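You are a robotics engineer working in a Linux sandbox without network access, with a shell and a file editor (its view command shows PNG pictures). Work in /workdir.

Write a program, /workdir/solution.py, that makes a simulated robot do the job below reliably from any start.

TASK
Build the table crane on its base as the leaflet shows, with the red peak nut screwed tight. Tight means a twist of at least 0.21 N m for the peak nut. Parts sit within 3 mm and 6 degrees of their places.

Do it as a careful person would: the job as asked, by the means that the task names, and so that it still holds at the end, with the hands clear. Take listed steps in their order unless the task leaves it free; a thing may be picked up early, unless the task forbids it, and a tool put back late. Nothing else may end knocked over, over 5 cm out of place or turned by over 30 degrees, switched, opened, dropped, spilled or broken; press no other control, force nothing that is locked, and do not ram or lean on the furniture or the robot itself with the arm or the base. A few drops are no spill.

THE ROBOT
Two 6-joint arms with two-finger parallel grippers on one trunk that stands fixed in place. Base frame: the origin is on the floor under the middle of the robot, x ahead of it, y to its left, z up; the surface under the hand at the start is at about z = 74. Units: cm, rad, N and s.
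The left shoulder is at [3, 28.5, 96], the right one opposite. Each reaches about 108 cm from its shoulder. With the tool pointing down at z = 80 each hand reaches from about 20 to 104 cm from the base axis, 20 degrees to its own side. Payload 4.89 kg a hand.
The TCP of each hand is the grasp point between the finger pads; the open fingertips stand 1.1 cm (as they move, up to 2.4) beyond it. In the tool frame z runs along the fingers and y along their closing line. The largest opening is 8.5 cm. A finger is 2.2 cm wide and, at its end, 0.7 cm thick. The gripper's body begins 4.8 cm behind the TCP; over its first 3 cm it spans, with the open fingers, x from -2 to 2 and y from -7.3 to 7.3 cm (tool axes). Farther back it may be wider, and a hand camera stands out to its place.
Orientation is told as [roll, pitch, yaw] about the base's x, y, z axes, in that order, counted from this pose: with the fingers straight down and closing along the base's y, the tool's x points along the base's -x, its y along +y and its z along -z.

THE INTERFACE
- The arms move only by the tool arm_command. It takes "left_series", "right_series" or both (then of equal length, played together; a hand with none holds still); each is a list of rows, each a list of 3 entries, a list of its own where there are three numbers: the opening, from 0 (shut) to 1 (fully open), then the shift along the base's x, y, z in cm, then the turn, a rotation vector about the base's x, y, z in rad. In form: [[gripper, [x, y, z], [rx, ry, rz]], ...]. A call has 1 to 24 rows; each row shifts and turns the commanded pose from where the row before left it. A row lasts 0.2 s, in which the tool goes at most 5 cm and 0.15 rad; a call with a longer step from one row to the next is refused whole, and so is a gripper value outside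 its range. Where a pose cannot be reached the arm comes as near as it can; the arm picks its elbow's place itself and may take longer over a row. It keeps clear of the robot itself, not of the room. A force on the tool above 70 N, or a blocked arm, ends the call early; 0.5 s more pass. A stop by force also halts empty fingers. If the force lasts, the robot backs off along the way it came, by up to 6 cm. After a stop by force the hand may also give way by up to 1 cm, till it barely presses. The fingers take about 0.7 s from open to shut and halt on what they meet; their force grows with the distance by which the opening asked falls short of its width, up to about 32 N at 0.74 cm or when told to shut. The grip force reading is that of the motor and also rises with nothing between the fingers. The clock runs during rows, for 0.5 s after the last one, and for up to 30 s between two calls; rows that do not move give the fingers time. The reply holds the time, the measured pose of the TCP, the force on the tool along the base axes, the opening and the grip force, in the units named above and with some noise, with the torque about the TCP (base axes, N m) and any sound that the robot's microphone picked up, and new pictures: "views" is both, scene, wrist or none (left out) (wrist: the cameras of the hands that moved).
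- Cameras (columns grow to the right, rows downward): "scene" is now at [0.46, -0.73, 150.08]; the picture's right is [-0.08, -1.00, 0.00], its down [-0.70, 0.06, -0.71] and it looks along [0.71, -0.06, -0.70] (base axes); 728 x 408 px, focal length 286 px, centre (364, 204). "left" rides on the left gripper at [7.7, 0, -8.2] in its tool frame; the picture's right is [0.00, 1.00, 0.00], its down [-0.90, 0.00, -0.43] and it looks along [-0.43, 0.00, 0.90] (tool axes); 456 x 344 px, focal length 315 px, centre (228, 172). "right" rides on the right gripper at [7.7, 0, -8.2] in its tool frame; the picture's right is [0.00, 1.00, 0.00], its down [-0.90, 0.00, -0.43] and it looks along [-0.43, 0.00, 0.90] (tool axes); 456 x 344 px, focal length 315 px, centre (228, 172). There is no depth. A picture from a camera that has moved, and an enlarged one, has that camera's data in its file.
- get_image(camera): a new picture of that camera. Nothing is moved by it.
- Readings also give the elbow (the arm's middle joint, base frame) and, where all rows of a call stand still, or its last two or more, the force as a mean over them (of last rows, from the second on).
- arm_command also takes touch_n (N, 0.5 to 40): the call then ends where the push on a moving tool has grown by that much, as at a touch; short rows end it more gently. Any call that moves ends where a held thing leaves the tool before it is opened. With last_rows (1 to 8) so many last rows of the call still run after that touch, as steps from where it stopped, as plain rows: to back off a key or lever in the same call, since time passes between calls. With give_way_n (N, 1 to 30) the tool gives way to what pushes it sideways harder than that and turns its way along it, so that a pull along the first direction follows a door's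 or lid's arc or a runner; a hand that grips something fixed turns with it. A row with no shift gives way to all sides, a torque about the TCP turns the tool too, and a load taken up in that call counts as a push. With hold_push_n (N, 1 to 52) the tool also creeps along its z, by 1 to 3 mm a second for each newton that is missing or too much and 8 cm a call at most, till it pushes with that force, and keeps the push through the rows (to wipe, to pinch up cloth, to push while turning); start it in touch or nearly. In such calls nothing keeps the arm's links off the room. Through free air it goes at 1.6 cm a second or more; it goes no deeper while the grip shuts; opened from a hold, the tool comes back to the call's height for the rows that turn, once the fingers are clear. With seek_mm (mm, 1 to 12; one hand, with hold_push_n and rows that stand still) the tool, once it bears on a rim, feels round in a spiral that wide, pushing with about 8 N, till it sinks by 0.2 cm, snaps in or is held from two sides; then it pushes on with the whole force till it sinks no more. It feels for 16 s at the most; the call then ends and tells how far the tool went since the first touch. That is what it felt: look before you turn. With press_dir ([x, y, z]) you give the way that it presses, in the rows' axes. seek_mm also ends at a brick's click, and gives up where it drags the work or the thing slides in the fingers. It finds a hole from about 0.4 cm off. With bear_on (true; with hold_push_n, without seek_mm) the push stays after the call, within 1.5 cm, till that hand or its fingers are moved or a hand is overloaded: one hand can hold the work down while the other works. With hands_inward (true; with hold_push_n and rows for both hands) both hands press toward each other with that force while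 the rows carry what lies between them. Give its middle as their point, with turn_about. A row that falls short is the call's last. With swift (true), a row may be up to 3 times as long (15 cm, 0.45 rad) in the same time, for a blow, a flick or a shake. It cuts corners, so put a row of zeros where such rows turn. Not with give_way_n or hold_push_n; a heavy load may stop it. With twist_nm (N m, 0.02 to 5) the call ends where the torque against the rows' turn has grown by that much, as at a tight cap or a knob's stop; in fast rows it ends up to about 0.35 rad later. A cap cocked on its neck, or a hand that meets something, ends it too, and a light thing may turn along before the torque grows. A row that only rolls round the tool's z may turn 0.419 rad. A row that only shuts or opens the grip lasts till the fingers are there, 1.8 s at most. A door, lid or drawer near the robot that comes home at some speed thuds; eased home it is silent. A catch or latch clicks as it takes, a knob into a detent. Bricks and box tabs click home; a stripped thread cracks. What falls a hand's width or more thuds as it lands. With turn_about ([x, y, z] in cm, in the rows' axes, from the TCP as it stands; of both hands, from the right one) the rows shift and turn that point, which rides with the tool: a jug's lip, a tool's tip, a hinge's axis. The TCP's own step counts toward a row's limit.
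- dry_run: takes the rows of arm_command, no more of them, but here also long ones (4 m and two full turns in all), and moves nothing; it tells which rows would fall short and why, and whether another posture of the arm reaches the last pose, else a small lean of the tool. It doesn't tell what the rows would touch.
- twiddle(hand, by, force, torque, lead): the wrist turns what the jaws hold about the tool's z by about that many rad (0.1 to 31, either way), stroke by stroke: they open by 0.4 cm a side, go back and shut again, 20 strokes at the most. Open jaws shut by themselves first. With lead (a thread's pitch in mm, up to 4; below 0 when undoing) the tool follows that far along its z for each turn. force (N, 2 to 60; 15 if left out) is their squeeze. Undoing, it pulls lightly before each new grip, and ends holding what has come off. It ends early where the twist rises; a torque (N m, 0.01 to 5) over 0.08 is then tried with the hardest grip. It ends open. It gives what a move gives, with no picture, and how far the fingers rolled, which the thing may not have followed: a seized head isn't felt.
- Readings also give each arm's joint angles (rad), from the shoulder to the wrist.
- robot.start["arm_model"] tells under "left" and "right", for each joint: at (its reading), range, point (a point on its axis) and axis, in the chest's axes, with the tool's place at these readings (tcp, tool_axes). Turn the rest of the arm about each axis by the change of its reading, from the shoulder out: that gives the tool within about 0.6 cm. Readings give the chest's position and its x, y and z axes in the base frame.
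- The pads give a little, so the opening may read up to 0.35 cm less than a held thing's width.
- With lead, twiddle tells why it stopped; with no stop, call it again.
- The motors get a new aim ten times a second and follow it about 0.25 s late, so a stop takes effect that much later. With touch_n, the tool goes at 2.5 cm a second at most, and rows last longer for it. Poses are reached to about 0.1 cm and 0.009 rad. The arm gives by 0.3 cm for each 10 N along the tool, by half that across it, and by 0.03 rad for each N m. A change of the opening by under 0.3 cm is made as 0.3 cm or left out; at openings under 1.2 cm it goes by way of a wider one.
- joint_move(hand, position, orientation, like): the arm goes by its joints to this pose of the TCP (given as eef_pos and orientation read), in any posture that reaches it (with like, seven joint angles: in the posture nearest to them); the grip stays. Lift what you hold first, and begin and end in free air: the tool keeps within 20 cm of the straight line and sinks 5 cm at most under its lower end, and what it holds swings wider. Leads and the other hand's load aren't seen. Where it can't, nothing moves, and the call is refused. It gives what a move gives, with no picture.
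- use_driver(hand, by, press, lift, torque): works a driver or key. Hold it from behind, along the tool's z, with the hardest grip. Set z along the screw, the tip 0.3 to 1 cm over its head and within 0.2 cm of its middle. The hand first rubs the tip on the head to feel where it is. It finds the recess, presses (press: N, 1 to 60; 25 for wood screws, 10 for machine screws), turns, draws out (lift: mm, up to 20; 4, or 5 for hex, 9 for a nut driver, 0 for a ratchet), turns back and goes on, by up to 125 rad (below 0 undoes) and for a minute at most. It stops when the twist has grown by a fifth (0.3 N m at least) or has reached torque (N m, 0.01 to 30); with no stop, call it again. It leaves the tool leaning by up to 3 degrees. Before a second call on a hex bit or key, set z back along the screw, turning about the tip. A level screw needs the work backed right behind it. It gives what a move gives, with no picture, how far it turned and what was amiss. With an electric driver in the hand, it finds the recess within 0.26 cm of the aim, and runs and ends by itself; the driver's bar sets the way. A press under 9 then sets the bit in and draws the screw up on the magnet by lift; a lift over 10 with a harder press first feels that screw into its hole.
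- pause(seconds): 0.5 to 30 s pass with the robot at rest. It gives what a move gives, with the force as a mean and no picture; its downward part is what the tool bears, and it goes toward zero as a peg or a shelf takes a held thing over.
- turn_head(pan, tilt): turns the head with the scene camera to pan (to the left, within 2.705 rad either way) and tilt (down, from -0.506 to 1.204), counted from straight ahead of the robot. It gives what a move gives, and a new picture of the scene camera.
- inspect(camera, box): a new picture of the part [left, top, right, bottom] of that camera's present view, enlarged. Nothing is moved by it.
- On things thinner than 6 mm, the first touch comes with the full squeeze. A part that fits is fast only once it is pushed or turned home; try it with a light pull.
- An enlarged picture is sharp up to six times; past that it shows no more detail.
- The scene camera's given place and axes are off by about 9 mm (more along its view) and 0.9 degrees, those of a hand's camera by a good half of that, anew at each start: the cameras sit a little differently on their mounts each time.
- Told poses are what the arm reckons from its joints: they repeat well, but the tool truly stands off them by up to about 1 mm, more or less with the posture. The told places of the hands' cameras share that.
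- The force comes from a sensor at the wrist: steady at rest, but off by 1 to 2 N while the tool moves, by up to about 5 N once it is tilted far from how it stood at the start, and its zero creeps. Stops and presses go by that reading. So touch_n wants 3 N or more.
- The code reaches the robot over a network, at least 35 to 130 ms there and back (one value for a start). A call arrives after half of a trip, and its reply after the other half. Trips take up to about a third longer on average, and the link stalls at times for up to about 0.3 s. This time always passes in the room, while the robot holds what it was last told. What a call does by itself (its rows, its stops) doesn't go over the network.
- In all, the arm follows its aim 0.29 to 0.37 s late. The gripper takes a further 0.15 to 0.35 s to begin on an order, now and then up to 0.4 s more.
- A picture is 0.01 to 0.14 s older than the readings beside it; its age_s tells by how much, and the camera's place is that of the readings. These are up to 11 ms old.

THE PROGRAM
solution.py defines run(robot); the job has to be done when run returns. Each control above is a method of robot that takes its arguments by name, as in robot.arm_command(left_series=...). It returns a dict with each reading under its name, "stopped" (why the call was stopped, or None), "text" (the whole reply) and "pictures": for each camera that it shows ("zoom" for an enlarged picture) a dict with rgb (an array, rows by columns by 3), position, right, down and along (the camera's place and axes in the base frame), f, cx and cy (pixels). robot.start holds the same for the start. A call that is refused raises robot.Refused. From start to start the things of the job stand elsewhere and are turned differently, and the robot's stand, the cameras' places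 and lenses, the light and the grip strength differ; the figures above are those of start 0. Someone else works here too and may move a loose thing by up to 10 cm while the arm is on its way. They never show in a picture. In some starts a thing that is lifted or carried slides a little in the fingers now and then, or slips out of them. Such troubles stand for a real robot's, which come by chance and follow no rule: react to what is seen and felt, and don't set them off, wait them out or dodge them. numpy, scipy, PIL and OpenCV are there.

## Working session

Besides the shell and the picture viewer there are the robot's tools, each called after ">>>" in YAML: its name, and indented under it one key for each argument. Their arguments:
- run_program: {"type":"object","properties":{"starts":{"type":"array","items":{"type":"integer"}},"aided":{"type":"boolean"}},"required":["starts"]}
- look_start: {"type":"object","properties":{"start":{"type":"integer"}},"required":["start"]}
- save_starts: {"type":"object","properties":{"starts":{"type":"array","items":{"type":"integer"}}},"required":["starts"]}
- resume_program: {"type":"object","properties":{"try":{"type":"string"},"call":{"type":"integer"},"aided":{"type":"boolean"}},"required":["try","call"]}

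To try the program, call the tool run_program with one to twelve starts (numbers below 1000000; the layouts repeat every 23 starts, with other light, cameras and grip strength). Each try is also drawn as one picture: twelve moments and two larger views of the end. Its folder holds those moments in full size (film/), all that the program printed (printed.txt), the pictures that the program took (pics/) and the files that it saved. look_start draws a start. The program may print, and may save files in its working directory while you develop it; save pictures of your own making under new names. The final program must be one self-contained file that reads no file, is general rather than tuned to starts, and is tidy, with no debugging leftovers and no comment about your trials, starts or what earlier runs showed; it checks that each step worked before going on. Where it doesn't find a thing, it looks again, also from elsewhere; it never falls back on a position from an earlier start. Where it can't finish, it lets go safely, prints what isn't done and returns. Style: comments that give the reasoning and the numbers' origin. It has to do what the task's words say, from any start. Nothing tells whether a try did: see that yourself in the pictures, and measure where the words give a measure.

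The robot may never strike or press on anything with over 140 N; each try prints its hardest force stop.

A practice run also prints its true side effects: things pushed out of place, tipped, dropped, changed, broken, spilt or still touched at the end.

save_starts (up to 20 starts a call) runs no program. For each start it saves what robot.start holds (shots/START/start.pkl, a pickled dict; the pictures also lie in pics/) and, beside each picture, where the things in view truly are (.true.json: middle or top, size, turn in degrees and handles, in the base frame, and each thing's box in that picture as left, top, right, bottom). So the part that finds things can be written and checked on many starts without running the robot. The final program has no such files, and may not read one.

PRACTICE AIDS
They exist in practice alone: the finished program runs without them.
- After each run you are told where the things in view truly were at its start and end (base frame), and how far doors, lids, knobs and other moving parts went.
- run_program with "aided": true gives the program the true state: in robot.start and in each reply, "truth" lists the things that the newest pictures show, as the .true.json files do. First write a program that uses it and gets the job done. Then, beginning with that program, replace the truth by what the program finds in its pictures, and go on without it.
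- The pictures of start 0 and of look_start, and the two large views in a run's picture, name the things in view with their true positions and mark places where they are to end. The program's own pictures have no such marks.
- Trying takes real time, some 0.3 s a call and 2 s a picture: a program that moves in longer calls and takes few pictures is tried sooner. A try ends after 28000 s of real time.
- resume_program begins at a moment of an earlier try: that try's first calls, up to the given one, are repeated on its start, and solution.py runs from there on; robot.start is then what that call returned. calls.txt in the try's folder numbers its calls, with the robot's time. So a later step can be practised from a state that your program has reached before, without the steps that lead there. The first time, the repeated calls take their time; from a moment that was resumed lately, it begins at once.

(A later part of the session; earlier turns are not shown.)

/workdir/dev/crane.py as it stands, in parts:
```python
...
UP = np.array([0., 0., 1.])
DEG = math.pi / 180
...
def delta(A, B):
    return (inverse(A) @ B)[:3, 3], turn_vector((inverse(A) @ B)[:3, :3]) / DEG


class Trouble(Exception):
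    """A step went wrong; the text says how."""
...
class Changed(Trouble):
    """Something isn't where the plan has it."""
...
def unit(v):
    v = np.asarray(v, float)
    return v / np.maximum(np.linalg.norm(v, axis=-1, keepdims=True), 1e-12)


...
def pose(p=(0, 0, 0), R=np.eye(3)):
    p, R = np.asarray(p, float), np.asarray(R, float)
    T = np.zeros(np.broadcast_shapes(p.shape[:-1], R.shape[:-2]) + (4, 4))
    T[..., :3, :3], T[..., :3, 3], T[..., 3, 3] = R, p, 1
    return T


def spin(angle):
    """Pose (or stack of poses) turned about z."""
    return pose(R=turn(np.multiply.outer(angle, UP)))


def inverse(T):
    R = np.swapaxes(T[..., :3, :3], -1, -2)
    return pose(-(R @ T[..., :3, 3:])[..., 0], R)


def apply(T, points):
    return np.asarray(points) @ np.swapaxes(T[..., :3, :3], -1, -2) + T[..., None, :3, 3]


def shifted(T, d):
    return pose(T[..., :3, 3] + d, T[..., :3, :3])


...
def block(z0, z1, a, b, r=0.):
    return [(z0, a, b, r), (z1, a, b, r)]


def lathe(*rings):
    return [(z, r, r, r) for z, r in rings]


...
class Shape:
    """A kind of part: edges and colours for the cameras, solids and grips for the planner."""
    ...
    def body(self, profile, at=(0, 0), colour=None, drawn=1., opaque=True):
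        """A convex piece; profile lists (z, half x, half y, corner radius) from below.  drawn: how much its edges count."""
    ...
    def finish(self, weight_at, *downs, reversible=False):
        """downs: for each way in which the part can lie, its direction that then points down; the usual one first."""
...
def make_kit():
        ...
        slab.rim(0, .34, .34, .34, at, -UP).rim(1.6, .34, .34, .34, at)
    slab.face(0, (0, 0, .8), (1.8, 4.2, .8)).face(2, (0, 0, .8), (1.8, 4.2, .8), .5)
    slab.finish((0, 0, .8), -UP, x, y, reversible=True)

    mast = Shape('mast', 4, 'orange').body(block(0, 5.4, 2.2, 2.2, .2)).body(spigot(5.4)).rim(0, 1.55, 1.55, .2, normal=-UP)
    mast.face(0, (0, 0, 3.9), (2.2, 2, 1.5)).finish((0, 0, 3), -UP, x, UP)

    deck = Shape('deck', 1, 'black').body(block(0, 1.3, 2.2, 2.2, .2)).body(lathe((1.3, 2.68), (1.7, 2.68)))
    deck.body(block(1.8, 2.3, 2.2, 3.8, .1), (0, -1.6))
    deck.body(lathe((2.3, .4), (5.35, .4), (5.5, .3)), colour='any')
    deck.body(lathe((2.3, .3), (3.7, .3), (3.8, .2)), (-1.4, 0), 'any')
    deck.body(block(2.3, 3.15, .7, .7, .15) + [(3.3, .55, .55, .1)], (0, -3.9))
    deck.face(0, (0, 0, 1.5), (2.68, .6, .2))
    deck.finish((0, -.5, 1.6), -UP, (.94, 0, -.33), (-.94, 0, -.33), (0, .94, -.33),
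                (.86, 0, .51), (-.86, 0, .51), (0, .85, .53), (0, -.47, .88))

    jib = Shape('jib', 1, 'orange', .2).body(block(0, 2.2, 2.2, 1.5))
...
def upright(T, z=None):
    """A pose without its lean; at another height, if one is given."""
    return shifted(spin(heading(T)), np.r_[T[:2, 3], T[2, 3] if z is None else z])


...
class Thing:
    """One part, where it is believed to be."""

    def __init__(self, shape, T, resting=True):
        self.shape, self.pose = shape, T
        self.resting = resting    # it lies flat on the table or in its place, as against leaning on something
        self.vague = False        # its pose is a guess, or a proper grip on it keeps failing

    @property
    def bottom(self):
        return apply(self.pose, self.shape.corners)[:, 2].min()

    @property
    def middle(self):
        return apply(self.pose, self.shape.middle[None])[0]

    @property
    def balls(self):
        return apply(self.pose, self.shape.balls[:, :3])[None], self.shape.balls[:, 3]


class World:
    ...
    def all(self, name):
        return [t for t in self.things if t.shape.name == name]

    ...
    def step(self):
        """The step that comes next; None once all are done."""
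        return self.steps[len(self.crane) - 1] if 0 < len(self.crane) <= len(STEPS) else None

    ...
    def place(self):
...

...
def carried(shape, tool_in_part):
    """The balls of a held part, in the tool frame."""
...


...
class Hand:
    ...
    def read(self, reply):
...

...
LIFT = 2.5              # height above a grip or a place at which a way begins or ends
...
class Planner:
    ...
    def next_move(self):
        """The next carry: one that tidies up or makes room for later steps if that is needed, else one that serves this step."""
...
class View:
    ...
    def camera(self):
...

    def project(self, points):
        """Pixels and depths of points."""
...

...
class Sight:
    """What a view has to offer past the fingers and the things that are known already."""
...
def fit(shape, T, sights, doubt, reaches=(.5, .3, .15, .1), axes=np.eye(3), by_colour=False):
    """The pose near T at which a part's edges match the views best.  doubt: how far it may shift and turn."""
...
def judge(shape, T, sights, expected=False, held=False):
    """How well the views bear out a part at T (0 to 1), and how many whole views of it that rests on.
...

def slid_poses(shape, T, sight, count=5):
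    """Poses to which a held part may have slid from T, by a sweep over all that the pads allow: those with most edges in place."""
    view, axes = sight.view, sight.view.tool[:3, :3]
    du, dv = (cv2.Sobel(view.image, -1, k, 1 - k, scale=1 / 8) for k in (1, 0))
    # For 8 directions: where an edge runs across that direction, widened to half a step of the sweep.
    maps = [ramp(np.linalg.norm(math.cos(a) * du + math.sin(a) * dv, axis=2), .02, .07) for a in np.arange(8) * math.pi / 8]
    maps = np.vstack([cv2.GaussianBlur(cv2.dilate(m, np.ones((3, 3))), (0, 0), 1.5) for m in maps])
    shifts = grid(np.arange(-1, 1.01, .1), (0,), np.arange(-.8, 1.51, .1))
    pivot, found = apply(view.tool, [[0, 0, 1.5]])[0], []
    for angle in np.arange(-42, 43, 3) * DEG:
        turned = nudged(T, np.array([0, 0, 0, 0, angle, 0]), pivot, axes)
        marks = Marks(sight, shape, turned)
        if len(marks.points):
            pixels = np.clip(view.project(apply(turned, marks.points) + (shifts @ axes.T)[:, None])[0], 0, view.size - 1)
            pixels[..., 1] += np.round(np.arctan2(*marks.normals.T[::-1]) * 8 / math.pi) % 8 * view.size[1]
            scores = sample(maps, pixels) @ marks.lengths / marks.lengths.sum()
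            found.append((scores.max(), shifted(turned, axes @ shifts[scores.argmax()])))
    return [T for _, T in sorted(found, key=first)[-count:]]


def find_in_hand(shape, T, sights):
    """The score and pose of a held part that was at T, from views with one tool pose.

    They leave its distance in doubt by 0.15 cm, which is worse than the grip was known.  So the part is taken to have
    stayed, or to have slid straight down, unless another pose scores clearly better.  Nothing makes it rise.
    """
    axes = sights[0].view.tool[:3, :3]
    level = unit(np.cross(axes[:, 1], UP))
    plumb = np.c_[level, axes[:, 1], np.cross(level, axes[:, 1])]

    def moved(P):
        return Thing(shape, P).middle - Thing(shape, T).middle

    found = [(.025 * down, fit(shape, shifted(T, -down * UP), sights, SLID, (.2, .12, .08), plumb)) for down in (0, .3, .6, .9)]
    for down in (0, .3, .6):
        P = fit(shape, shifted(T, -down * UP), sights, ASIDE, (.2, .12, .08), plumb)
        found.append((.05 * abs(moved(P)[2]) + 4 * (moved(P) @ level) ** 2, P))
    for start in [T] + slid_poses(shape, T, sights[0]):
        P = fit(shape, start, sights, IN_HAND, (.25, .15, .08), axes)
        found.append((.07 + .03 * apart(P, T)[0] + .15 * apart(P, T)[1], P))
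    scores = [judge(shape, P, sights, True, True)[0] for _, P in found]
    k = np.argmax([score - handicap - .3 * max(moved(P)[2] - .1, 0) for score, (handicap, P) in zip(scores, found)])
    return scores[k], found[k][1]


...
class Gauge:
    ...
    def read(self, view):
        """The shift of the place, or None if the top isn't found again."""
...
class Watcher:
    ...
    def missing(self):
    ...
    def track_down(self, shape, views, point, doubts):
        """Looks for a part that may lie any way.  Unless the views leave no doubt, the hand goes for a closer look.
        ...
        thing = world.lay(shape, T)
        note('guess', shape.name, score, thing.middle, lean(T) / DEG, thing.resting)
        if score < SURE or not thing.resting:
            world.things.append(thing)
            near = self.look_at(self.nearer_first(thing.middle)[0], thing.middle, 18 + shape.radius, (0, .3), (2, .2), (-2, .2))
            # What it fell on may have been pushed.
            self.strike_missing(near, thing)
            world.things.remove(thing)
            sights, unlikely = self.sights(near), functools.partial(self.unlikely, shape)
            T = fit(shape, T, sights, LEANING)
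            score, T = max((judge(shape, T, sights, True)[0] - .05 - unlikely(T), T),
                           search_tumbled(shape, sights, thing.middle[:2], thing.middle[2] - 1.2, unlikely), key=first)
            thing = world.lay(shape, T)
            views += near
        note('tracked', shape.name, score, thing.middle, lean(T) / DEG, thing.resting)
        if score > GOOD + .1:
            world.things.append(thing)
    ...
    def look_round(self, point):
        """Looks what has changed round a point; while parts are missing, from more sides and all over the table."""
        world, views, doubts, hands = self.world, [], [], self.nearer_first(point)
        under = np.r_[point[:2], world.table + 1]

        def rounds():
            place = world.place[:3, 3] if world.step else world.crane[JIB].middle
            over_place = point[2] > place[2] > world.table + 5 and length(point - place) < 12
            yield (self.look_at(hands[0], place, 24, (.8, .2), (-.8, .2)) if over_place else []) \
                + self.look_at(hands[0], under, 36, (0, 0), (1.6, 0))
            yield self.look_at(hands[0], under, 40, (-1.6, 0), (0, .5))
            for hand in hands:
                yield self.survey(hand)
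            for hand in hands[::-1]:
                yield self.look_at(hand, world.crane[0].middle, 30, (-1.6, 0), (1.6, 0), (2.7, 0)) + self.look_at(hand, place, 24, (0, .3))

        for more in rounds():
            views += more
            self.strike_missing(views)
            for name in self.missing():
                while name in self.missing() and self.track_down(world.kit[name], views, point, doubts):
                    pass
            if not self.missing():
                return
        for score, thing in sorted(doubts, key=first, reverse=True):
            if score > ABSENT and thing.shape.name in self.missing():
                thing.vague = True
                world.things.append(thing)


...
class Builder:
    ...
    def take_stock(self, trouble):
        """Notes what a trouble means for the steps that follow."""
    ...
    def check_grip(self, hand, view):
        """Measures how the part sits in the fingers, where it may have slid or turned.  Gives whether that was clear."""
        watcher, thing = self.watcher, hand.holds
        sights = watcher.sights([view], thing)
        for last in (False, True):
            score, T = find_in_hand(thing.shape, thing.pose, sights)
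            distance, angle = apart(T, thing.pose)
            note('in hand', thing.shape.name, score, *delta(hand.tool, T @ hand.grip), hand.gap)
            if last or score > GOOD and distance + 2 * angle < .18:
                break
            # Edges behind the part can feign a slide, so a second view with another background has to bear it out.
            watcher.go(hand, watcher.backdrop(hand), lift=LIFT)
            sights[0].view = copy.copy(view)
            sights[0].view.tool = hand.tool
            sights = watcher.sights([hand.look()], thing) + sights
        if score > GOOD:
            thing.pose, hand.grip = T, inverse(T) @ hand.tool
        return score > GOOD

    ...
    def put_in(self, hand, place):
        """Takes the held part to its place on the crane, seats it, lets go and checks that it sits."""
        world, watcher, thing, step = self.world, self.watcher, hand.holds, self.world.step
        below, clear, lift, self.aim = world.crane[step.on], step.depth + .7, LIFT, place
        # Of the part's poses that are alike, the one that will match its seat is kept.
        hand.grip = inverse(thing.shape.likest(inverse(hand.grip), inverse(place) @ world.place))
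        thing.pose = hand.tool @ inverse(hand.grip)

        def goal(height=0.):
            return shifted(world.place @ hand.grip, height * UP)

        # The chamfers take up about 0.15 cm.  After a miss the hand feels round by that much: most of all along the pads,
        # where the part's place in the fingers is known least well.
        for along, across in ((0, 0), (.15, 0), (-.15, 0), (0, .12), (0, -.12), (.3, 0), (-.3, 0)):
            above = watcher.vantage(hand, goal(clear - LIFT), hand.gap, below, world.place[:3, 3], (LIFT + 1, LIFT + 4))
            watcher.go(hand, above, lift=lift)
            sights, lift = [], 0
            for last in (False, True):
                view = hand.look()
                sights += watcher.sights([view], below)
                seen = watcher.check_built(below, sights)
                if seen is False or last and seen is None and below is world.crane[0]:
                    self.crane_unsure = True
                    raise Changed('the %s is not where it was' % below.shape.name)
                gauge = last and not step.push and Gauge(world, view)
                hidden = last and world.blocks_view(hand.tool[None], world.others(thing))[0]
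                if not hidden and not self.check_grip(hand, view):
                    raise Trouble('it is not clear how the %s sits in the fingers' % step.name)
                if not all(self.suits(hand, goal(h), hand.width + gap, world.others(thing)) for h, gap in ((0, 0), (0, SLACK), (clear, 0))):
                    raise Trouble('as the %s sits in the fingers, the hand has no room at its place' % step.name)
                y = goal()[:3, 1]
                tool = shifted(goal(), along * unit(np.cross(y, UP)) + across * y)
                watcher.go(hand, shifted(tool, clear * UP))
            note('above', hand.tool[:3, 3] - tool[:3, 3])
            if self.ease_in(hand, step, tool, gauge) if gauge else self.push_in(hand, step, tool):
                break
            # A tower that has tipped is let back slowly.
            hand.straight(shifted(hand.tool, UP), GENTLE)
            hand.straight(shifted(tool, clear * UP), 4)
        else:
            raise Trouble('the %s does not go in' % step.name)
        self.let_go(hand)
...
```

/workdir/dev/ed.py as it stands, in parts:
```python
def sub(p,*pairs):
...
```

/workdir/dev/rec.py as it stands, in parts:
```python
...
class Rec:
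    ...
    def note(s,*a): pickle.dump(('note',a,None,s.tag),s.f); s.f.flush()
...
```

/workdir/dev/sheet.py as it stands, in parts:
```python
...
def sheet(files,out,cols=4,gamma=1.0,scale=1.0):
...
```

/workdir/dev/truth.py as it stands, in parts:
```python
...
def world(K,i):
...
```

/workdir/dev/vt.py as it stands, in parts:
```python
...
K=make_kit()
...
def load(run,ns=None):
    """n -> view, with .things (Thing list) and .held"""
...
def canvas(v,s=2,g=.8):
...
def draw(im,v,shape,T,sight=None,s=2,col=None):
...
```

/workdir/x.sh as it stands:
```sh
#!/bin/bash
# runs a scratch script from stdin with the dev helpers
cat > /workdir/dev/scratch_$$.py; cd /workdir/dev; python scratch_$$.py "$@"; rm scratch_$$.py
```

```bash
cd /workdir && timeout 570 ./x.sh <<'EOF'
from vt import *
import glob,re,collections,pickle
def mk(front,z0=1.8,z1=2.3):
    deck = Shape('deck', 1, 'black').body(block(0, 1.3, 2.2, 2.2, .2)).body(lathe((1.3, 2.68), (1.7, 2.68)))
    deck.body(block(z0, z1, 2.2, (front+2.2)/2, .1), (0, (2.2-front)/2))
    deck.body(lathe((2.3, .4), (5.35, .4), (5.5, .3)), colour='any')
    deck.body(lathe((2.3, .3), (3.7, .3), (3.8, .2)), (-1.4, 0), 'any')
    deck.body(block(2.3, 3.15, .7, .7, .15) + [(3.3, .55, .55, .1)], (0, -3.9))
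    return deck.finish((0, -.5, 1.6), -UP)
M={f:mk(*f) for f in((5.4,),(5.4,1.85),(5.4,1.9),(5.38,1.85))}
R=[];ims=[]
for d in sorted(glob.glob('/workdir/runs/0[23]*/notes.txt')):
    run=d.split('/')[-2]
    cur=None;ns=[];done=False
    for l in open(d):
        w=l.split()
        if len(w)<5: continue
        if w[3]=='move': cur=w[5]
        if w[3]=='built' and w[4]=='deck' and cur=='cab' and len(ns)<2: ns.append(int(w[0]))
    if len(ns)<2: continue
    try: V=load(run+'/',ns)
    except Exception as e: continue
    if len(V)<2 or not V[ns[0]].truth: continue
    X={t['name']:t for t in V[ns[1]].truth}
    if not all(k in X for k in('crane jib','peak nut','slewing deck')): continue
    a=X['crane jib']['yaw']*DEG
    axis=(np.array(X['crane jib']['centre'])[:2]-spin(a)[:2,:2]@[3.6,0]+np.array(X['peak nut']['centre'])[:2]+np.array(X['slewing deck']['centre'])[:2]-spin(a)[:2,:2]@[0,-1.35])/3
    sights=[Sight(v,[t for t in v.things if t.shape.name!='deck']) for v in V.values()]
    v=V[ns[1]]; T0=[t for t in v.things if t.shape.name=='deck'][0].pose
    T0=upright(T0,v.table+17.8); row=[]
    for f,sh in M.items():
        T=fit(sh,T0,sights,[.5,.5,.03,.006,.006,.1],(.3,.15,.1))
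        row+=[(apply(T,[[0,-3.9,2.3]])[0,:2]-axis)@spin(a)[:2,1]+3.9,judge(sh,T,sights,True)[0]]
    row+=[apply(inverse(T0),v.camera[None,:3,3])[0,1]]
    R.append(row)
    if row[-1]<-15.5 and len(ims)<2:
        Tt=pose(np.r_[axis,T0[2,3]],spin(a)[:3,:3]); im=draw(canvas(v,4,.6),v,K['deck'],Tt,sights[1],4); c=(4*v.project(apply(Tt,[[0,-4.5,2]]))[0][0]).astype(int)
        ims.append(im[max(c[1]-250,0):c[1]+250,c[0]-330:c[0]+330])
R=np.array(R)
for lo,hi in((-20,-13),(-13,-8),(-8,5)):
    r=R[(R[:,-1]>lo)&(R[:,-1]<=hi)];print(len(r),r.mean(0),r.std(0)[::2])
sheet(ims,'/workdir/pics/o.png',2)
EOF
```

```text
13 [  0.146   0.627   0.093   0.63    0.033   0.64    0.069   0.636 -15.512] [0.029 0.033 0.041 0.037 0.776]
22 [  0.04    0.779   0.02    0.778  -0.001   0.776   0.      0.777 -11.455] [0.046 0.046 0.045 0.045 0.848]
4 [ 0.005  0.801  0.003  0.804  0.001  0.804 -0.009  0.802 -3.177] [0.024 0.023 0.023 0.021 3.333]
```

```bash
cd /workdir && cat dev/ed.py && cat dev/mocks.sh && ./x.sh <<'EOF'
from ed import *
sub('b_kit.py',("block(1.8, 2.3, 2.2, 3.8, .1)","block(1.9, 2.3, 2.2, 3.8, .1)"))
sub('e_hand.py',('''    @property
    def load(self):
        return carried(self.holds.shape, self.grip) if self.holds else None
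''','''    @property
    def load(self):
        return carried(self.holds.shape, self.grip) if self.holds else None

    @property
    def caught(self):
        """Whether the part has slipped off the faces that were gripped, and the fingers have caught a thinner end of it."""
        return self.gap < self.width - .3
'''))
sub('h_search.py',
 ('''def slid_poses(shape, T, sight, count=5):''','''def slid_poses(shape, T, sight, depth, count=5):'''),
 ('''"""Poses to which a held part may have slid from T, by a sweep over all that the pads allow: those with most edges in place."""''',
  '''"""Poses to which a held part may have slid from T, by up to that depth: of all that the pads allow, those with most edges in place."""'''),
 ('''np.arange(-.8, 1.51, .1))''','''np.arange(-.8, depth + .01, .1))'''),
 ('''def find_in_hand(shape, T, sights):
    """The score and pose of a held part that was at T, from views with one tool pose.
''','''def find_in_hand(shape, T, sights, depth):
    """The score and pose of a held part that was at T and may have slid by that depth, from views with one tool pose.
'''),
 ('''slid_poses(shape, T, sights[0]):''','''slid_poses(shape, T, sights[0], depth):'''))
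sub('j_build.py',
 ('''            score, T = find_in_hand(thing.shape, thing.pose, sights)
''','''            # The gripped faces leave the pads after 1.5 cm at the most; the nut's cap does so after 3.3.
            score, T = find_in_hand(thing.shape, thing.pose, sights, 3.3 if hand.caught else 1.5)
'''),
 ('''        thing.pose = hand.tool @ inverse(hand.grip)

        def goal''','''        thing.pose = hand.tool @ inverse(hand.grip)
        # A top that gives way takes its places outward, so a part that is eased in had better err to that side.
        outward = unit((world.place - world.crane[0].pose)[:3, 3] * [1, 1, 0]) * (not step.push)
        # A nut that was caught by its cap hangs up to 3 cm lower, and still has to clear the stud.
        rise = LIFT + 1 + 3 * (step.name == 'nut')

        def goal'''),
 ('''world.place[:3, 3], (LIFT + 1, LIFT + 4))''','''world.place[:3, 3], (rise, rise + 3))'''),
 ('''                    raise Trouble('it is not clear how the %s sits in the fingers' % step.name)
''','''                    raise Trouble('it is not clear how the %s sits in the fingers' % step.name)
                if hand.caught:
                    raise Changed('the %s has slipped down in the fingers' % step.name)
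'''),
 ('''                y = goal()[:3, 1]
                tool = shifted(goal(), along * unit(np.cross(y, UP)) + across * y)
''','''                y = goal()[:3, 1]
                x = unit(np.cross(y, UP))
                tool = shifted(goal(), along * math.copysign(1, x @ outward) * x + across * y + .04 * outward)
'''))
sub('i_watch.py',
 ('''            sights, unlikely = self.sights(near), functools''','''            sights, unlikely = self.sights(near or views), functools'''),
 ('''                while name in self.missing() and self.track_down(world.kit[name], views, point, doubts):
                    pass
''','''                while name in self.missing() and self.track_down(world.kit[name], views, point, doubts):
                    pass
                # A lost jib may lean on the tower and stand as high, so the hand doesn't come down to smaller parts yet.
                if name == 'jib' and name in self.missing():
                    break
'''))
EOF
./build.sh; grep -rn "find_in_hand\|slid_poses" dev/*.py | grep -v crane.py | head
```

```text
def sub(p,*pairs):
    p='/workdir/src/'+p; s=open(p).read()
    for a,b in pairs:
        assert s.count(a)==1,(p,a,s.count(a)); s=s.replace(a,b)
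    open(p,'w').write(s)
def between(p,a,b,new):
    p='/workdir/src/'+p; s=open(p).read()
    i=s.index(a); j=s.index(b,i) if b else len(s)
    open(p,'w').write(s[:i]+new+s[j:])
#!/bin/bash
# mocks.sh DROP MOVE lay:seed ...
d=$1; m=$2; shift 2
printf '%s\n' "$@" | xargs -P 2 -I{} bash -c 'a={}; timeout 900 python /workdir/dev/mock.py ${a%:*} ${a#*:} '$d' '$m' > /tmp/mock_${a/:/_}.txt 2>&1'
for a in "$@"; do echo "== $a"; cat /tmp/mock_${a/:/_}.txt | cut -c1-150; done
dev/crane014.py:1351:def slid_poses(shape, T, sight, count=5):
dev/crane014.py:1371:def find_in_hand(shape, T, view):
dev/crane014.py:1374:    poses = [fit(shape, start, sights, IN_HAND, (.25, .15, .08), axes) for start in [T] + slid_poses(shape, T, sights[0])]
dev/crane014.py:1962:        score, T = find_in_hand(thing.shape, thing.pose, view)
dev/hb2.py:17:        s,T=find_in_hand(v.held.shape,v.held.pose,[Sight(v,[t for t in v.things if t is not v.held])])
dev/hb3.py:12:        C+=[('free',0,fit(shape,s,sights,IN_HAND,(.25,.15,.08),axes)) for s in [T]+slid_poses(shape,T,sights[0])]
dev/hb4.py:11:            s,T=find_in_hand(v.held.shape,v.held.pose,[Sight(v,[t for t in v.things if t is not v.held])])
dev/t10.py:12:        sc,T=find_in_hand(t.shape,t.pose,Sight(v,[u for u in v.things if u is not t])); ch=inverse(v.tool)@T@inverse(t.pose)@v.tool
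```

```bash
cd /workdir && cat dev/harness.py; ./x.sh <<'EOF'
from vt import *
V=load('031_start72/',(262,264,266,268)); ims=[]
v0=V[262]; g=inverse(v0.held.pose)@v0.tool
for n,v in V.items():
    T=v.tool@inverse(g); s=[Sight(v,[t for t in v.things if t is not v.held])]
    t=time.process_time(); sc,P=find_in_hand(K['nut'],T,s,3.3); print(n,sc,delta(v.tool,P@g),time.process_time()-t)
    ims.append(draw(canvas(v,1),v,K['nut'],P,s[0],1))
sheet(ims,'/workdir/pics/o.png',2)
EOF
```

```text
"""Development only: runs the program with recording and notes in a file."""
import sys,time,traceback,pickle,resource; sys.path.insert(0,'/workdir/dev')
import numpy as np, crane as C, rec, snap
def fmt(a):
    if isinstance(a,(float,np.floating)): return '%.2f'%a
    if isinstance(a,(tuple,list,np.ndarray)): return '['+' '.join(fmt(x) for x in a)+']'
    return str(a)[:48]
class Stop(BaseException): pass
def run(robot,hook=None,main=None,resume=None,limit=1400,until=None):
    """resume: (run, call).  until(builder): ends the try when true at the start of a piece of work."""
    r=rec.Rec(robot,resume and snap.start(resume[0]),resume[1] if resume else 0); log=open('notes.txt','w'); B=[]; t0=time.process_time(); w0=time.time(); sf=open('snaps.pkl','wb')
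    t00=robot.start.get('t',0) or 0
    def note(*a): log.write('%3d %5.0f %4.0f '%(r.n,r.t,time.time()-w0)+' '.join(map(fmt,a))+'\n'); log.flush()
    C.note=note
    def pr(*a): log.write('%3d %5.0f %4.0f !! '%(r.n,r.t,time.time()-w0)+' '.join(map(str,a))+'\n'); log.flush(); print('%d %.0fs'%(r.n,r.t),*a)
    C.print=pr
    init,look,work=C.Builder.__init__,C.Hand.look,C.Builder.work
    def binit(s,rb):
        init(s,rb); B.append(s)
        if resume: snap.restore(s,snap.load(resume[0])[resume[1]])
        if hook: hook(s,r,note)
    def hlook(h):
        if r.t>t00+limit: raise Stop('dev time limit')
        w=B[0].world; r.tag=sys._getframe(1).f_code.co_name
        r.note('world',h.side,h.tool,h.gap,[(t.shape.name,t.pose,t is h.holds) for t in w.things],h.mount,w.table)
        return look(h)
    def bwork(b):
        pickle.dump((r.n,snap.take(b)),sf); sf.flush()
        if until and until(b): raise Stop('until')
        return work(b)
    C.Builder.__init__=binit; C.Hand.look=hlook; C.Builder.work=bwork
    try: (main or C.run)(r)
    except Stop as e: print('STOP',e)
    except Exception: note('CRASH'); print(traceback.format_exc()[-1200:])
    finally: C.Builder.__init__=init; C.Hand.look=look; C.Builder.work=work
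    print('calls',r.n,'t',r.t,'cpu %.0f real %.0f'%(time.process_time()-t0,time.time()-w0),'MB',resource.getrusage(resource.RUSAGE_SELF).ru_maxrss//1000)
262 0.8575425839983386 (array([-0.242,  0.024,  2.599]), array([ 0.092, -0.222, -0.188])) 0.33976333000000003
264 0.8660907904709076 (array([-0.208,  0.022,  2.533]), array([ 0.617, -0.006, -0.272])) 0.34150371
266 0.8567749218546004 (array([-0.27 ,  0.025,  2.64 ]), array([ 0.375,  0.337, -0.289])) 0.34132608
268 0.9078413156206082 (array([-0.258,  0.026,  2.634]), array([ 0.427,  1.317, -0.266])) 0.3503592499999999
```

```bash
cd /workdir && cat dev/snap.py; sed -n 1,40p dev/rec.py; cat > solution.py <<'EOF'
import sys,pickle; sys.path.insert(0,'/workdir/dev')
import harness, crane as C, snap, rec
def run(robot):
    def hook(b,r,note):
        move=b.planner.next_move(); hand=move.hand
        note('move',hand.side,move.thing.shape.name,move.final)
        hand.read(robot.start); hand.opening=0.; hand.holds,hand.width,hand.origin,hand.grip=move.thing,2.77,move.pick,move.grip.tool
        hand.read(robot.start); b.watcher.active=hand
        try: b.put_in(hand,move.place)
        except b.mishaps as t: C.print('Step: %s'%t); b.take_stock(t)
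    harness.run(robot,hook=hook,resume=('031_start72/',254),limit=600,until=lambda b: len(b.world.crane)>C.NUT+2)
EOF
./x.sh <<'EOF'
import snap
print(sorted(snap.load('031_start72/'))[-25:])
EOF
```

```text
"""Development only: the builder's state as plain data."""
import sys; sys.path.insert(0,'/workdir/dev')
import pickle,glob,numpy as np,crane as C
def take(b):
    w=b.world; th=w.things; ix=lambda t:th.index(t) if t in th else None
    return dict(swapped=w.steps is not C.STEPS,things=[(t.shape.name,t.pose.copy(),t.resting) for t in th],vague=[t.vague for t in th],crane=[ix(t) for t in w.crane],spots=w.spots,insets=w.insets,table=w.table,
      hands=[dict({k:getattr(h,k) for k in('mount','offset','opening','white','grip','width','origin','tool','gap')},holds=ix(h.holds)) for h in b.hands],
      active=b.hands.index(b.watcher.active),cleared=[(ix(t),p) for t,p in b.planner.cleared.items() if t in th],failed=list(b.planner.failed),
      own={k:v for k,v in vars(b).items() if k in('tight','aim','unsure_at','crane_unsure')})
def restore(b,s):
    w=b.world; w.things=th=[C.Thing(w.kit[n],T,r) for n,T,r in s['things']]; w.crane=[th[i] for i in s['crane']]; w.spots=s['spots']; w.insets=s.get('insets',C.CELLS[...,0]-(s['spots'][:,0].min()-10)); w.table=s['table']
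    if s.get('swapped'): w.steps=C.STEPS[:-2]+C.STEPS[:-3:-1]
    for t,v in zip(th,s.get('vague',())): t.vague=v
    for h,d in zip(b.hands,s['hands']):
        for k,v in d.items(): setattr(h,k,v)
        h.holds=None if d['holds'] is None else th[d['holds']]
    b.watcher.active=b.hands[s['active']]; b.planner.cleared={th[i]:p for i,p in s['cleared']}; b.planner.failed=list(s['failed'])
    for k,v in s['own'].items(): setattr(b,k,v)
def load(run):
    d=sorted(glob.glob(f'/workdir/runs/{run}*'))[0]; f=open(d+'/snaps.pkl','rb'); out={}
    while True:
        try: n,s=pickle.load(f); out.setdefault(n,s)
        except EOFError: return out
def start(run): return pickle.load(open(sorted(glob.glob(f'/workdir/runs/{run}*'))[0]+'/rec.pkl','rb'))[2]
if __name__=='__main__':
    import replay
    run=sys.argv[1]; r=replay.Fake(run,int(sys.argv[2])); f=open(f'/workdir/runs/{run}/snaps.pkl','wb'); work=C.Builder.work
    def w(b): pickle.dump((r.n,take(b)),f); f.flush(); return work(b)
    C.Builder.work=w
    try: C.Builder(r).build()
    except replay.End as e: print(run,e,r.n)
"""Development only: records every call and reply."""
import pickle,time,numpy as np
class Rec:
    def __init__(s,robot,start=None,n=0):
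        s._r=robot; s.start=start or robot.start; s.Refused=robot.Refused; s.f=open('rec.pkl','wb'); s.n=n; s.tag=''; s.last=robot.start; s.t=0
        pickle.dump(('start',{},dict(s.start),''),s.f)
        for _ in range(n): pickle.dump(('skip',{},{},''),s.f)
    def note(s,*a): pickle.dump(('note',a,None,s.tag),s.f); s.f.flush()
    def __getattr__(s,name):
        fn=getattr(s._r,name)
        def call(**k):
            s.n+=1
            try: r=fn(**k)
            except s.Refused as e: pickle.dump((name,k,{'refused':str(e)},s.tag),s.f); raise
            s.last=r; s.t=r.get('t',s.t)
            pickle.dump((name,k,dict(r),s.tag),s.f); s.f.flush()
            return r
        return call
def load(run):
    import glob
    f=open(sorted(glob.glob(f"/workdir/runs/{run.rstrip(chr(47))}*"))[0]+'/rec.pkl','rb'); out=[]
    while True:
        try: out.append(pickle.load(f))
        except EOFError: return outTraceback (most recent call last):
  File "/workdir/dev/scratch_13827.py", line 2, in <module>
    print(sorted(snap.load('031_start72/'))[-25:])
                 ~~~~~~~~~^^^^^^^^^^^^^^^^
  File "/workdir/dev/snap.py", line 20, in load
    d=sorted(glob.glob(f'/workdir/runs/{run}*'))[0]; f=open(d+'/snaps.pkl','rb'); out={}
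                                                       ~~~~^^^^^^^^^^^^^^^^^^^^^
NotADirectoryError: [Errno 20] Not a directory: '/workdir/runs/031_start72/calls.txt/snaps.pkl'
```

```bash
cd /workdir && sed -i "s#031_start72/'#031_start72'#" solution.py && ./x.sh <<'EOF'
import snap
print(sorted(snap.load('031_start72'))[-45:])
EOF
```

```text
[35, 42, 47, 62, 78, 93, 100, 105, 119, 129, 143, 159, 173, 189, 203, 219, 226, 231, 243, 254, 271, 274, 284, 299, 323, 335, 375, 429, 483, 498]
```

>>> resume_program:
  try: "031_start72"
  call: 260
  aided: true

```text
start 72: the program ran to its end; ended at 1206 s after 227 calls; force stops 0; side effects: none; picture: runs/032_start72/film.png
truly, at the start (base frame, cm): crane base middle [82.6, -3.9, 75.9], turned -83.0 degrees; ballast slab middle [64.8, 30.0, 74.8], turned -73.0 degrees; ballast slab middle [65.1, 21.8, 74.8], turned -86.0 degrees; ballast slab middle [80.0, 27.5, 74.8], turned 68.0 degrees; ballast slab middle [74.1, 12.3, 74.8], turned 173.0 degrees; mast section middle [84.1, -40.3, 77.3], turned -36.0 degrees; mast section middle [93.5, -19.0, 77.3], turned 95.0 degrees; mast section middle [74.4, -39.5, 77.3], turned -142.0 degrees; slewing deck middle [71.1, -24.3, 76.7], turned 141.0 degrees; crane jib middle [98.3, 10.4, 75.1], turned 91.0 degrees; crane cab middle [85.9, -19.2, 75.5], turned 130.0 degrees; counterweight middle [94.9, 32.9, 75.5], turned 131.0 degrees; counterweight middle [83.0, 12.6, 75.5], turned -44.0 degrees; crane winch middle [89.4, 28.1, 75.5], turned 40.0 degrees; hook block middle [68.0, 2.3, 74.9], turned -2.0 degrees; peak nut middle [66.7, -36.7, 75.3], turned 25.0 degrees
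truly, at the end (base frame, cm): crane base middle [81.4, -3.9, 75.9], turned -83.0 degrees; ballast slab middle [80.8, 1.8, 75.8], turned -83.0 degrees; ballast slab middle [82.1, -9.7, 75.8], turned 97.0 degrees; ballast slab middle [80.7, 1.9, 77.4], turned 97.0 degrees; ballast slab middle [82.1, -9.7, 77.4], turned 97.0 degrees; mast section middle [81.4, -3.9, 78.9], turned 7.0 degrees; mast section middle [81.4, -3.9, 89.7], turned 97.0 degrees; mast section middle [81.4, -3.9, 84.3], turned -83.0 degrees; slewing deck middle [79.3, -4.2, 94.7], turned -83.0 degrees; crane jib middle [80.8, -7.6, 95.7], turned -84.0 degrees; crane cab middle [76.6, -4.5, 94.9], turned 97.0 degrees; counterweight middle [83.0, 12.6, 75.5], turned -44.0 degrees; crane winch middle [79.6, 1.6, 96.4], turned -84.0 degrees; hook block middle [68.0, 2.3, 74.9], turned -2.0 degrees; peak nut middle [79.5, -4.2, 98.8], turned 25.0 degrees; table crane leaflet middle [114.4, 3.0, 87.3], turned -90.0 degrees
258 597s Step: the nut has slipped down in the fingers
391 1015s Step 12: the cab does not sit in its place.
448 1116s Step 12: the cab does not sit in its place.
461 1148s Step 12: the cab is no longer where it was.
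STOP dev time limit
calls 481 t 1205.6 cpu 46 real 1580 MB 446
```

```bash
cd /workdir && grep -v " way " runs/032_start72/notes.txt | cut -c1-150
```

```text
254     0    1 move right nut True
256   594   10 built jib 0.71 0.28 [-0.00 -0.00 0.02] [0.04 0.41 -0.62]
256   594   11 in hand nut 0.88 [-0.27 0.02 2.64] [0.62 -0.14 -0.12] 1.99
258   597   16 in hand nut 0.56 [0.01 0.04 1.02] [0.00 -0.01 -0.02] 1.99
258   597   16 !! Step: the nut has slipped down in the fingers
260   602   23 in hand nut 0.89 [-0.23 -0.00 1.56] [0.56 -0.33 0.31] 1.95
262   604   26 in hand nut 0.90 [-0.24 -0.00 1.58] [0.64 -0.38 0.57] 1.95
264   610   32 stop 4 (right hand): the force on the tool changed by [0.10 -0.80 0.80]
264   610   32 down [0.02 -0.01 -0.01]
267   613   38 refit nut 0.90 [0.02 0.05]
276   630   67 refit winch 0.64 [0.28 0.09]
276   630   67 refit winch 0.75 [0.39 0.01]
276   630   67 refit winch 0.72 [0.39 0.01]
276   630   67 refit counterweight 0.66 [0.53 0.05]
276   630   67 refit counterweight 0.63 [0.54 0.06]
276   630   67 refit counterweight 0.61 [0.54 0.05]
276   630   68 move right nut True 0.20 0.00 0.06 
280   642   89 refit nut 0.91 [0.09 0.02]
281   646   97 at pick None [-0.01 -0.00 0.04]
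282   647  101 gap 2.77 2.78
282   647  101 draw in [0.50] False
284   652  122 built jib 0.91 0.30 [0.02 -0.01 -0.02] [-0.21 0.00 0.00]
284   652  122 in hand nut 0.84 [-0.00 0.04 -0.23] [0.06 0.05 -0.00] 2.73
286   655  133 in hand nut 0.84 [-0.00 0.04 -0.23] [0.08 0.07 -0.01] 2.73
288   658  144 built jib 0.89 0.55 [-0.01 0.00 -0.01] [0.12 0.17 0.01]
288   658  144 in hand nut 0.83 [-0.00 -0.00 0.01] [0.04 0.05 -0.01] 2.73
289   660  149 above [0.03 0.06 1.73]
290   663  165 stop 1 (right hand): the force on the tool changed by [0.00 -0.70 0.90]
290   663  165 push [0.05 -0.05 0.62]
294   700  323 built nut 0.79 1.00 [-0.13 0.08 -0.09] [-0.01 -0.13 0.92]
294   700  323 twiddle None 9.01 0.48 [0.17 0.02 0.02] [-0.13 -0.27 2.72]
297   742  484 built nut 0.81 1.00 [0.00 -0.04 -0.03] [-0.02 -0.11 -1.00]
297   742  484 twiddle None 9.01 0.27 [0.18 0.19 0.01] [0.07 -0.08 2.75]
300   786  667 built nut 0.80 1.00 [-0.00 -0.04 0.02] [0.18 -0.00 -2.09]
300   786  667 twiddle None 9.01 0.11 [0.11 0.15 0.01] [0.03 -0.06 2.63]
303   830  845 built nut 0.80 1.00 [0.05 -0.02 -0.06] [0.19 -0.05 -2.66]
303   830  845 twiddle None 9.01 -0.06 [0.10 0.11 0.00] [0.11 0.00 2.55]
306   849  903 built nut 0.76 1.00 [-0.06 0.09 -0.09] [0.06 -0.15 -2.62]
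306   849  903 twiddle the twist at the wrist rose to the torque asked  1.81 -0.09 [0.06 0.08 0.00] [-0.01 -0.05 2.49]
312   858  914 built base 0.75 0.62 [0.07 0.08 0.03] [-0.05 0.01 -0.09]
312   858  914 built slab 0.92 2.00 [-0.04 -0.00 0.01] [-0.03 -0.16 -0.32]
312   858  914 built slab 0.87 1.34 [-0.00 -0.02 -0.00] [-0.14 0.01 -0.56]
312   858  914 built mast 0.97 0.51 [-0.05 -0.04 -0.03] [-0.25 0.03 0.19]
312   858  914 built mast 0.84 0.53 [0.03 -0.02 -0.02] [-0.28 0.05 -1.70]
312   858  914 built mast 0.82 0.10 [0.06 0.03 -0.02] [-0.04 0.26 3.58]
312   858  914 built deck 0.76 0.90 [0.01 -0.03 -0.01] [-0.08 -0.30 -3.93]
312   858  915 built jib 0.88 1.83 [-0.01 -0.03 -0.11] [0.78 -1.81 -4.52]
312   858  915 built nut 0.83 2.00 [0.07 0.04 -0.03] [-0.09 0.35 0.18]
312   858  915 twist -3.23 [-0.02 -0.09 20.11] [0.67 0.23 -3.23]
315   864  923 built jib 0.90 0.40 [-0.02 -0.06 -0.02] [0.13 -0.38 0.07]
316   868  928 at pick None [0.04 -0.03 0.09]
325   882  961 built base 0.73 0.62 [-0.01 0.00 0.00] [-0.00 -0.00 0.00]
325   882  962 built slab 0.89 2.00 [0.02 0.02 -0.01] [-0.00 0.01 0.03]
325   882  962 built slab 0.86 1.33 [-0.01 -0.01 -0.00] [0.05 -0.02 0.04]
325   882  962 built mast 0.97 0.51 [-0.02 0.02 -0.00] [-0.01 -0.02 1.16]
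325   882  962 built mast 0.88 0.58 [0.03 -0.23 -0.00] [0.00 0.01 0.59]
325   882  962 built mast 0.73 0.15 [0.34 -0.18 -0.03] [-0.04 0.28 2.74]
325   882  962 built deck 0.76 0.87 [-0.05 -0.01 0.00] [-0.02 0.01 0.42]
325   882  962 built jib 0.88 1.86 [0.01 0.04 0.02] [0.11 0.39 0.12]
325   882  962 built nut 0.83 2.00 [-0.01 0.01 0.00] [-0.08 0.33 0.13]
325   882  962 twist 0.19 [-0.03 -0.10 20.10] [0.91 0.26 0.19]
325   882  963 move left winch True 0.15 0.00 0.04 
329   893  977 refit winch 0.40 [0.23 0.01]
329   893  977 refit winch 0.85 [0.41 0.01]
329   893  977 refit counterweight 0.76 [0.22 0.02]
329   893  977 refit counterweight 0.87 [0.52 0.02]
330   896  983 at pick None [0.02 0.07 0.06]
331   898  985 gap 2.61 2.60
331   898  985 draw in [0.00] False
335   910 1009 built jib 0.97 0.38 [-0.01 0.01 -0.01] [-0.61 -0.23 0.67]
335   910 1009 in hand winch 0.83 [-0.00 -0.01 -0.06] [0.11 0.00 -0.04] 2.61
337   912 1014 built jib 0.96 0.77 [-0.01 -0.03 0.00] [-0.49 -0.02 -0.05]
337   912 1014 in hand winch 0.82 [-0.00 0.00 0.01] [-0.05 0.03 -0.00] 2.61
338   914 1017 above [0.02 0.06 1.41]
340   917 1023 gauge 0.91 0.87 [-0.01 -0.00 -0.01]
340   917 1023 ease 0.45 None [0.03 -0.03 0.51]
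342   919 1029 gauge 0.91 0.86 [0.00 -0.03 -0.02]
342   919 1029 ease 0.15 None [0.05 -0.01 0.17]
348   928 1046 built jib 0.89 1.38 [0.02 -0.01 -0.02] [0.29 -0.27 -0.19]
348   928 1046 rival 0.70 0.64 7.71
348   928 1046 seated winch 0.70 1.59 [0.00 0.05 0.02] [0.14 -0.72 -0.12]
348   928 1049 move right cab True 1.39 40.00 40.00 
353   944 1070 refit cab 0.86 [0.14 0.01]
356   953 1084 at pick None [-0.02 0.00 0.01]
357   955 1087 gap 3.00 3.00
357   955 1087 draw in [0.00] False
360   965 1108 built deck 0.62 0.52 [-0.04 -0.53 -0.01] [0.07 -0.14 -1.86]
360   965 1109 in hand cab 0.58 [0.64 0.03 0.75] [-0.06 -0.02 0.08] 3.00
362   968 1120 in hand cab 0.55 [0.38 0.03 0.44] [-0.20 -0.02 0.24] 3.00
364   972 1130 built deck 0.52 1.04 [-0.02 -0.01 0.01] [-0.08 0.06 0.15]
364   972 1131 in hand cab 0.84 [1.77 0.00 1.08] [-0.98 -24.56 1.15] 3.00
366   975 1148 in hand cab 0.85 [1.78 0.00 1.05] [-0.93 -24.39 1.08] 3.00
367   978 1153 above [-0.10 0.03 1.71]
369   981 1165 gauge 0.24 0.26 [0.23 -0.05 -0.23]
369   981 1165 ease 0.65 None [0.04 -0.01 0.58]
373   987 1191 built deck 0.59 0.37 [0.13 -0.22 -0.01] [0.08 0.05 -1.78]
373   987 1191 in hand cab 0.72 [-0.00 -0.00 0.02] [-0.09 0.13 -0.04] 3.00
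375   989 1198 built deck 0.57 0.71 [-0.00 -0.10 -0.00] [0.05 0.03 0.03]
375   989 1199 in hand cab 0.72 [-0.01 -0.01 0.01] [-0.09 0.13 0.01] 3.00
376   991 1202 above [0.01 0.02 1.67]
378   994 1209 gauge 0.23 0.27 [0.05 0.04 -0.03]
378   994 1209 ease 0.65 None [0.03 0.02 0.69]
380   997 1220 gauge 0.23 0.22 [0.08 -0.01 -0.09]
380   997 1220 ease 0.15 None [-0.02 0.01 0.13]
387  1006 1245 built deck 0.62 0.65 [-0.11 0.09 -0.01] [0.08 0.01 2.07]
387  1006 1246 rival 0.58 0.92 16.57
387  1006 1246 seated cab 0.92 1.60 [0.11 0.25 -0.54] [16.47 -1.85 -0.35]
391  1015 1259 built deck 0.57 1.15 [0.01 -0.00 0.02] [-0.13 -0.00 -0.20]
391  1015 1260 rival 0.93 0.78 16.44
391  1015 1260 seated cab 0.93 3.34 [0.13 0.26 -0.63] [15.96 -1.69 -0.51]
391  1015 1260 !! Step 12: the cab does not sit in its place.
399  1031 1287 refit counterweight 0.82 [0.21 0.01]
399  1031 1289 move right cab False 0.12 10.00 6.18 
402  1038 1298 refit cab 0.88 [0.07 0.01]
403  1041 1302 at pick None [0.00 0.00 -0.02]
404  1043 1307 gap 3.00 3.00
404  1043 1307 draw in [0.00] False
407  1050 1325 in hand cab 0.76 [0.00 0.02 0.38] [-0.08 0.03 0.24] 3.00
409  1052 1330 in hand cab 0.76 [0.02 0.03 0.35] [-0.14 0.09 0.34] 3.00
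411  1057 1338 stop 4 (right hand): the force on the tool changed by [0.90 -1.20 0.80]
411  1057 1338 down [0.03 -0.01 -0.05]
414  1061 1344 refit cab 0.81 [0.02 0.00]
414  1061 1344 move right cab True 0.00 0.00 0.12 
416  1063 1348 refit cab 0.82 [0.05 0.00]
417  1067 1352 at pick None [-0.00 -0.08 0.05]
418  1068 1354 gap 3.00 3.00
418  1068 1354 draw in [0.00] False
421  1075 1365 built deck 0.73 0.28 [0.04 0.02 0.00] [-0.07 -0.04 -2.16]
421  1075 1365 in hand cab 0.66 [0.01 0.04 0.02] [-0.11 -0.14 0.13] 3.00
423  1077 1369 built deck 0.70 0.52 [-0.10 0.01 -0.01] [0.09 0.00 1.08]
423  1077 1369 in hand cab 0.66 [0.00 -0.00 0.03] [-0.01 -0.03 0.06] 3.00
424  1079 1371 above [-0.03 -0.03 1.63]
426  1081 1377 gauge 0.27 0.29 [0.33 0.07 -0.24]
426  1081 1377 ease 0.65 None [0.01 -0.01 0.72]
430  1088 1386 built deck 0.71 0.28 [-0.07 0.00 0.01] [-0.16 -0.02 0.61]
430  1088 1386 in hand cab 0.66 [0.00 0.00 -0.04] [-0.06 -0.08 0.07] 3.00
432  1090 1390 built deck 0.72 0.52 [0.00 0.01 -0.01] [0.16 -0.02 0.33]
432  1090 1391 in hand cab 0.66 [0.00 -0.00 0.02] [-0.00 -0.04 0.05] 3.00
433  1091 1393 above [0.01 -0.06 1.64]
435  1094 1398 gauge 0.33 0.35 [0.00 -0.01 -0.02]
435  1094 1398 ease 0.65 None [-0.02 0.06 0.69]
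437  1097 1409 gauge 0.33 0.32 [0.16 -0.07 -0.08]
437  1097 1409 ease 0.15 None [0.03 -0.05 0.05]
444  1107 1433 built deck 0.60 0.60 [0.18 0.11 0.00] [-0.04 0.02 -1.56]
444  1107 1433 rival 0.53 0.80 21.29
444  1107 1433 seated cab 0.80 1.86 [0.25 0.16 -0.16] [21.13 -2.63 0.66]
448  1116 1445 built deck 0.57 0.98 [0.01 0.12 0.01] [-0.09 0.10 0.19]
448  1116 1445 rival 0.55 0.58 25.70
448  1116 1445 seated cab 0.55 3.69 [0.30 -0.04 -0.51] [-4.94 -3.95 -0.01]
448  1116 1445 !! Step 12: the cab does not sit in its place.
456  1132 1464 refit cab 0.51 [0.14 0.05]
456  1132 1464 refit cab 0.56 [0.24 0.14]
456  1132 1465 refit cab 0.53 [0.25 0.14]
456  1132 1466 move left cab False 0.70 10.00 12.46 
461  1148 1485 refit cab 0.43 [0.09 0.03]
461  1148 1485 refit cab 0.52 [0.21 0.05]
461  1148 1486 refit cab 0.46 [0.23 0.03]
461  1148 1486 !! Step 12: the cab is no longer where it was.
470  1164 1518 guess cab 0.84 [76.55 -4.49 94.97] 16.22 False
477  1185 1553 tracked cab 0.81 [76.56 -4.50 94.93] 16.61 False
477  1185 1554 move left cab False 0.50 10.00 6.63 
```

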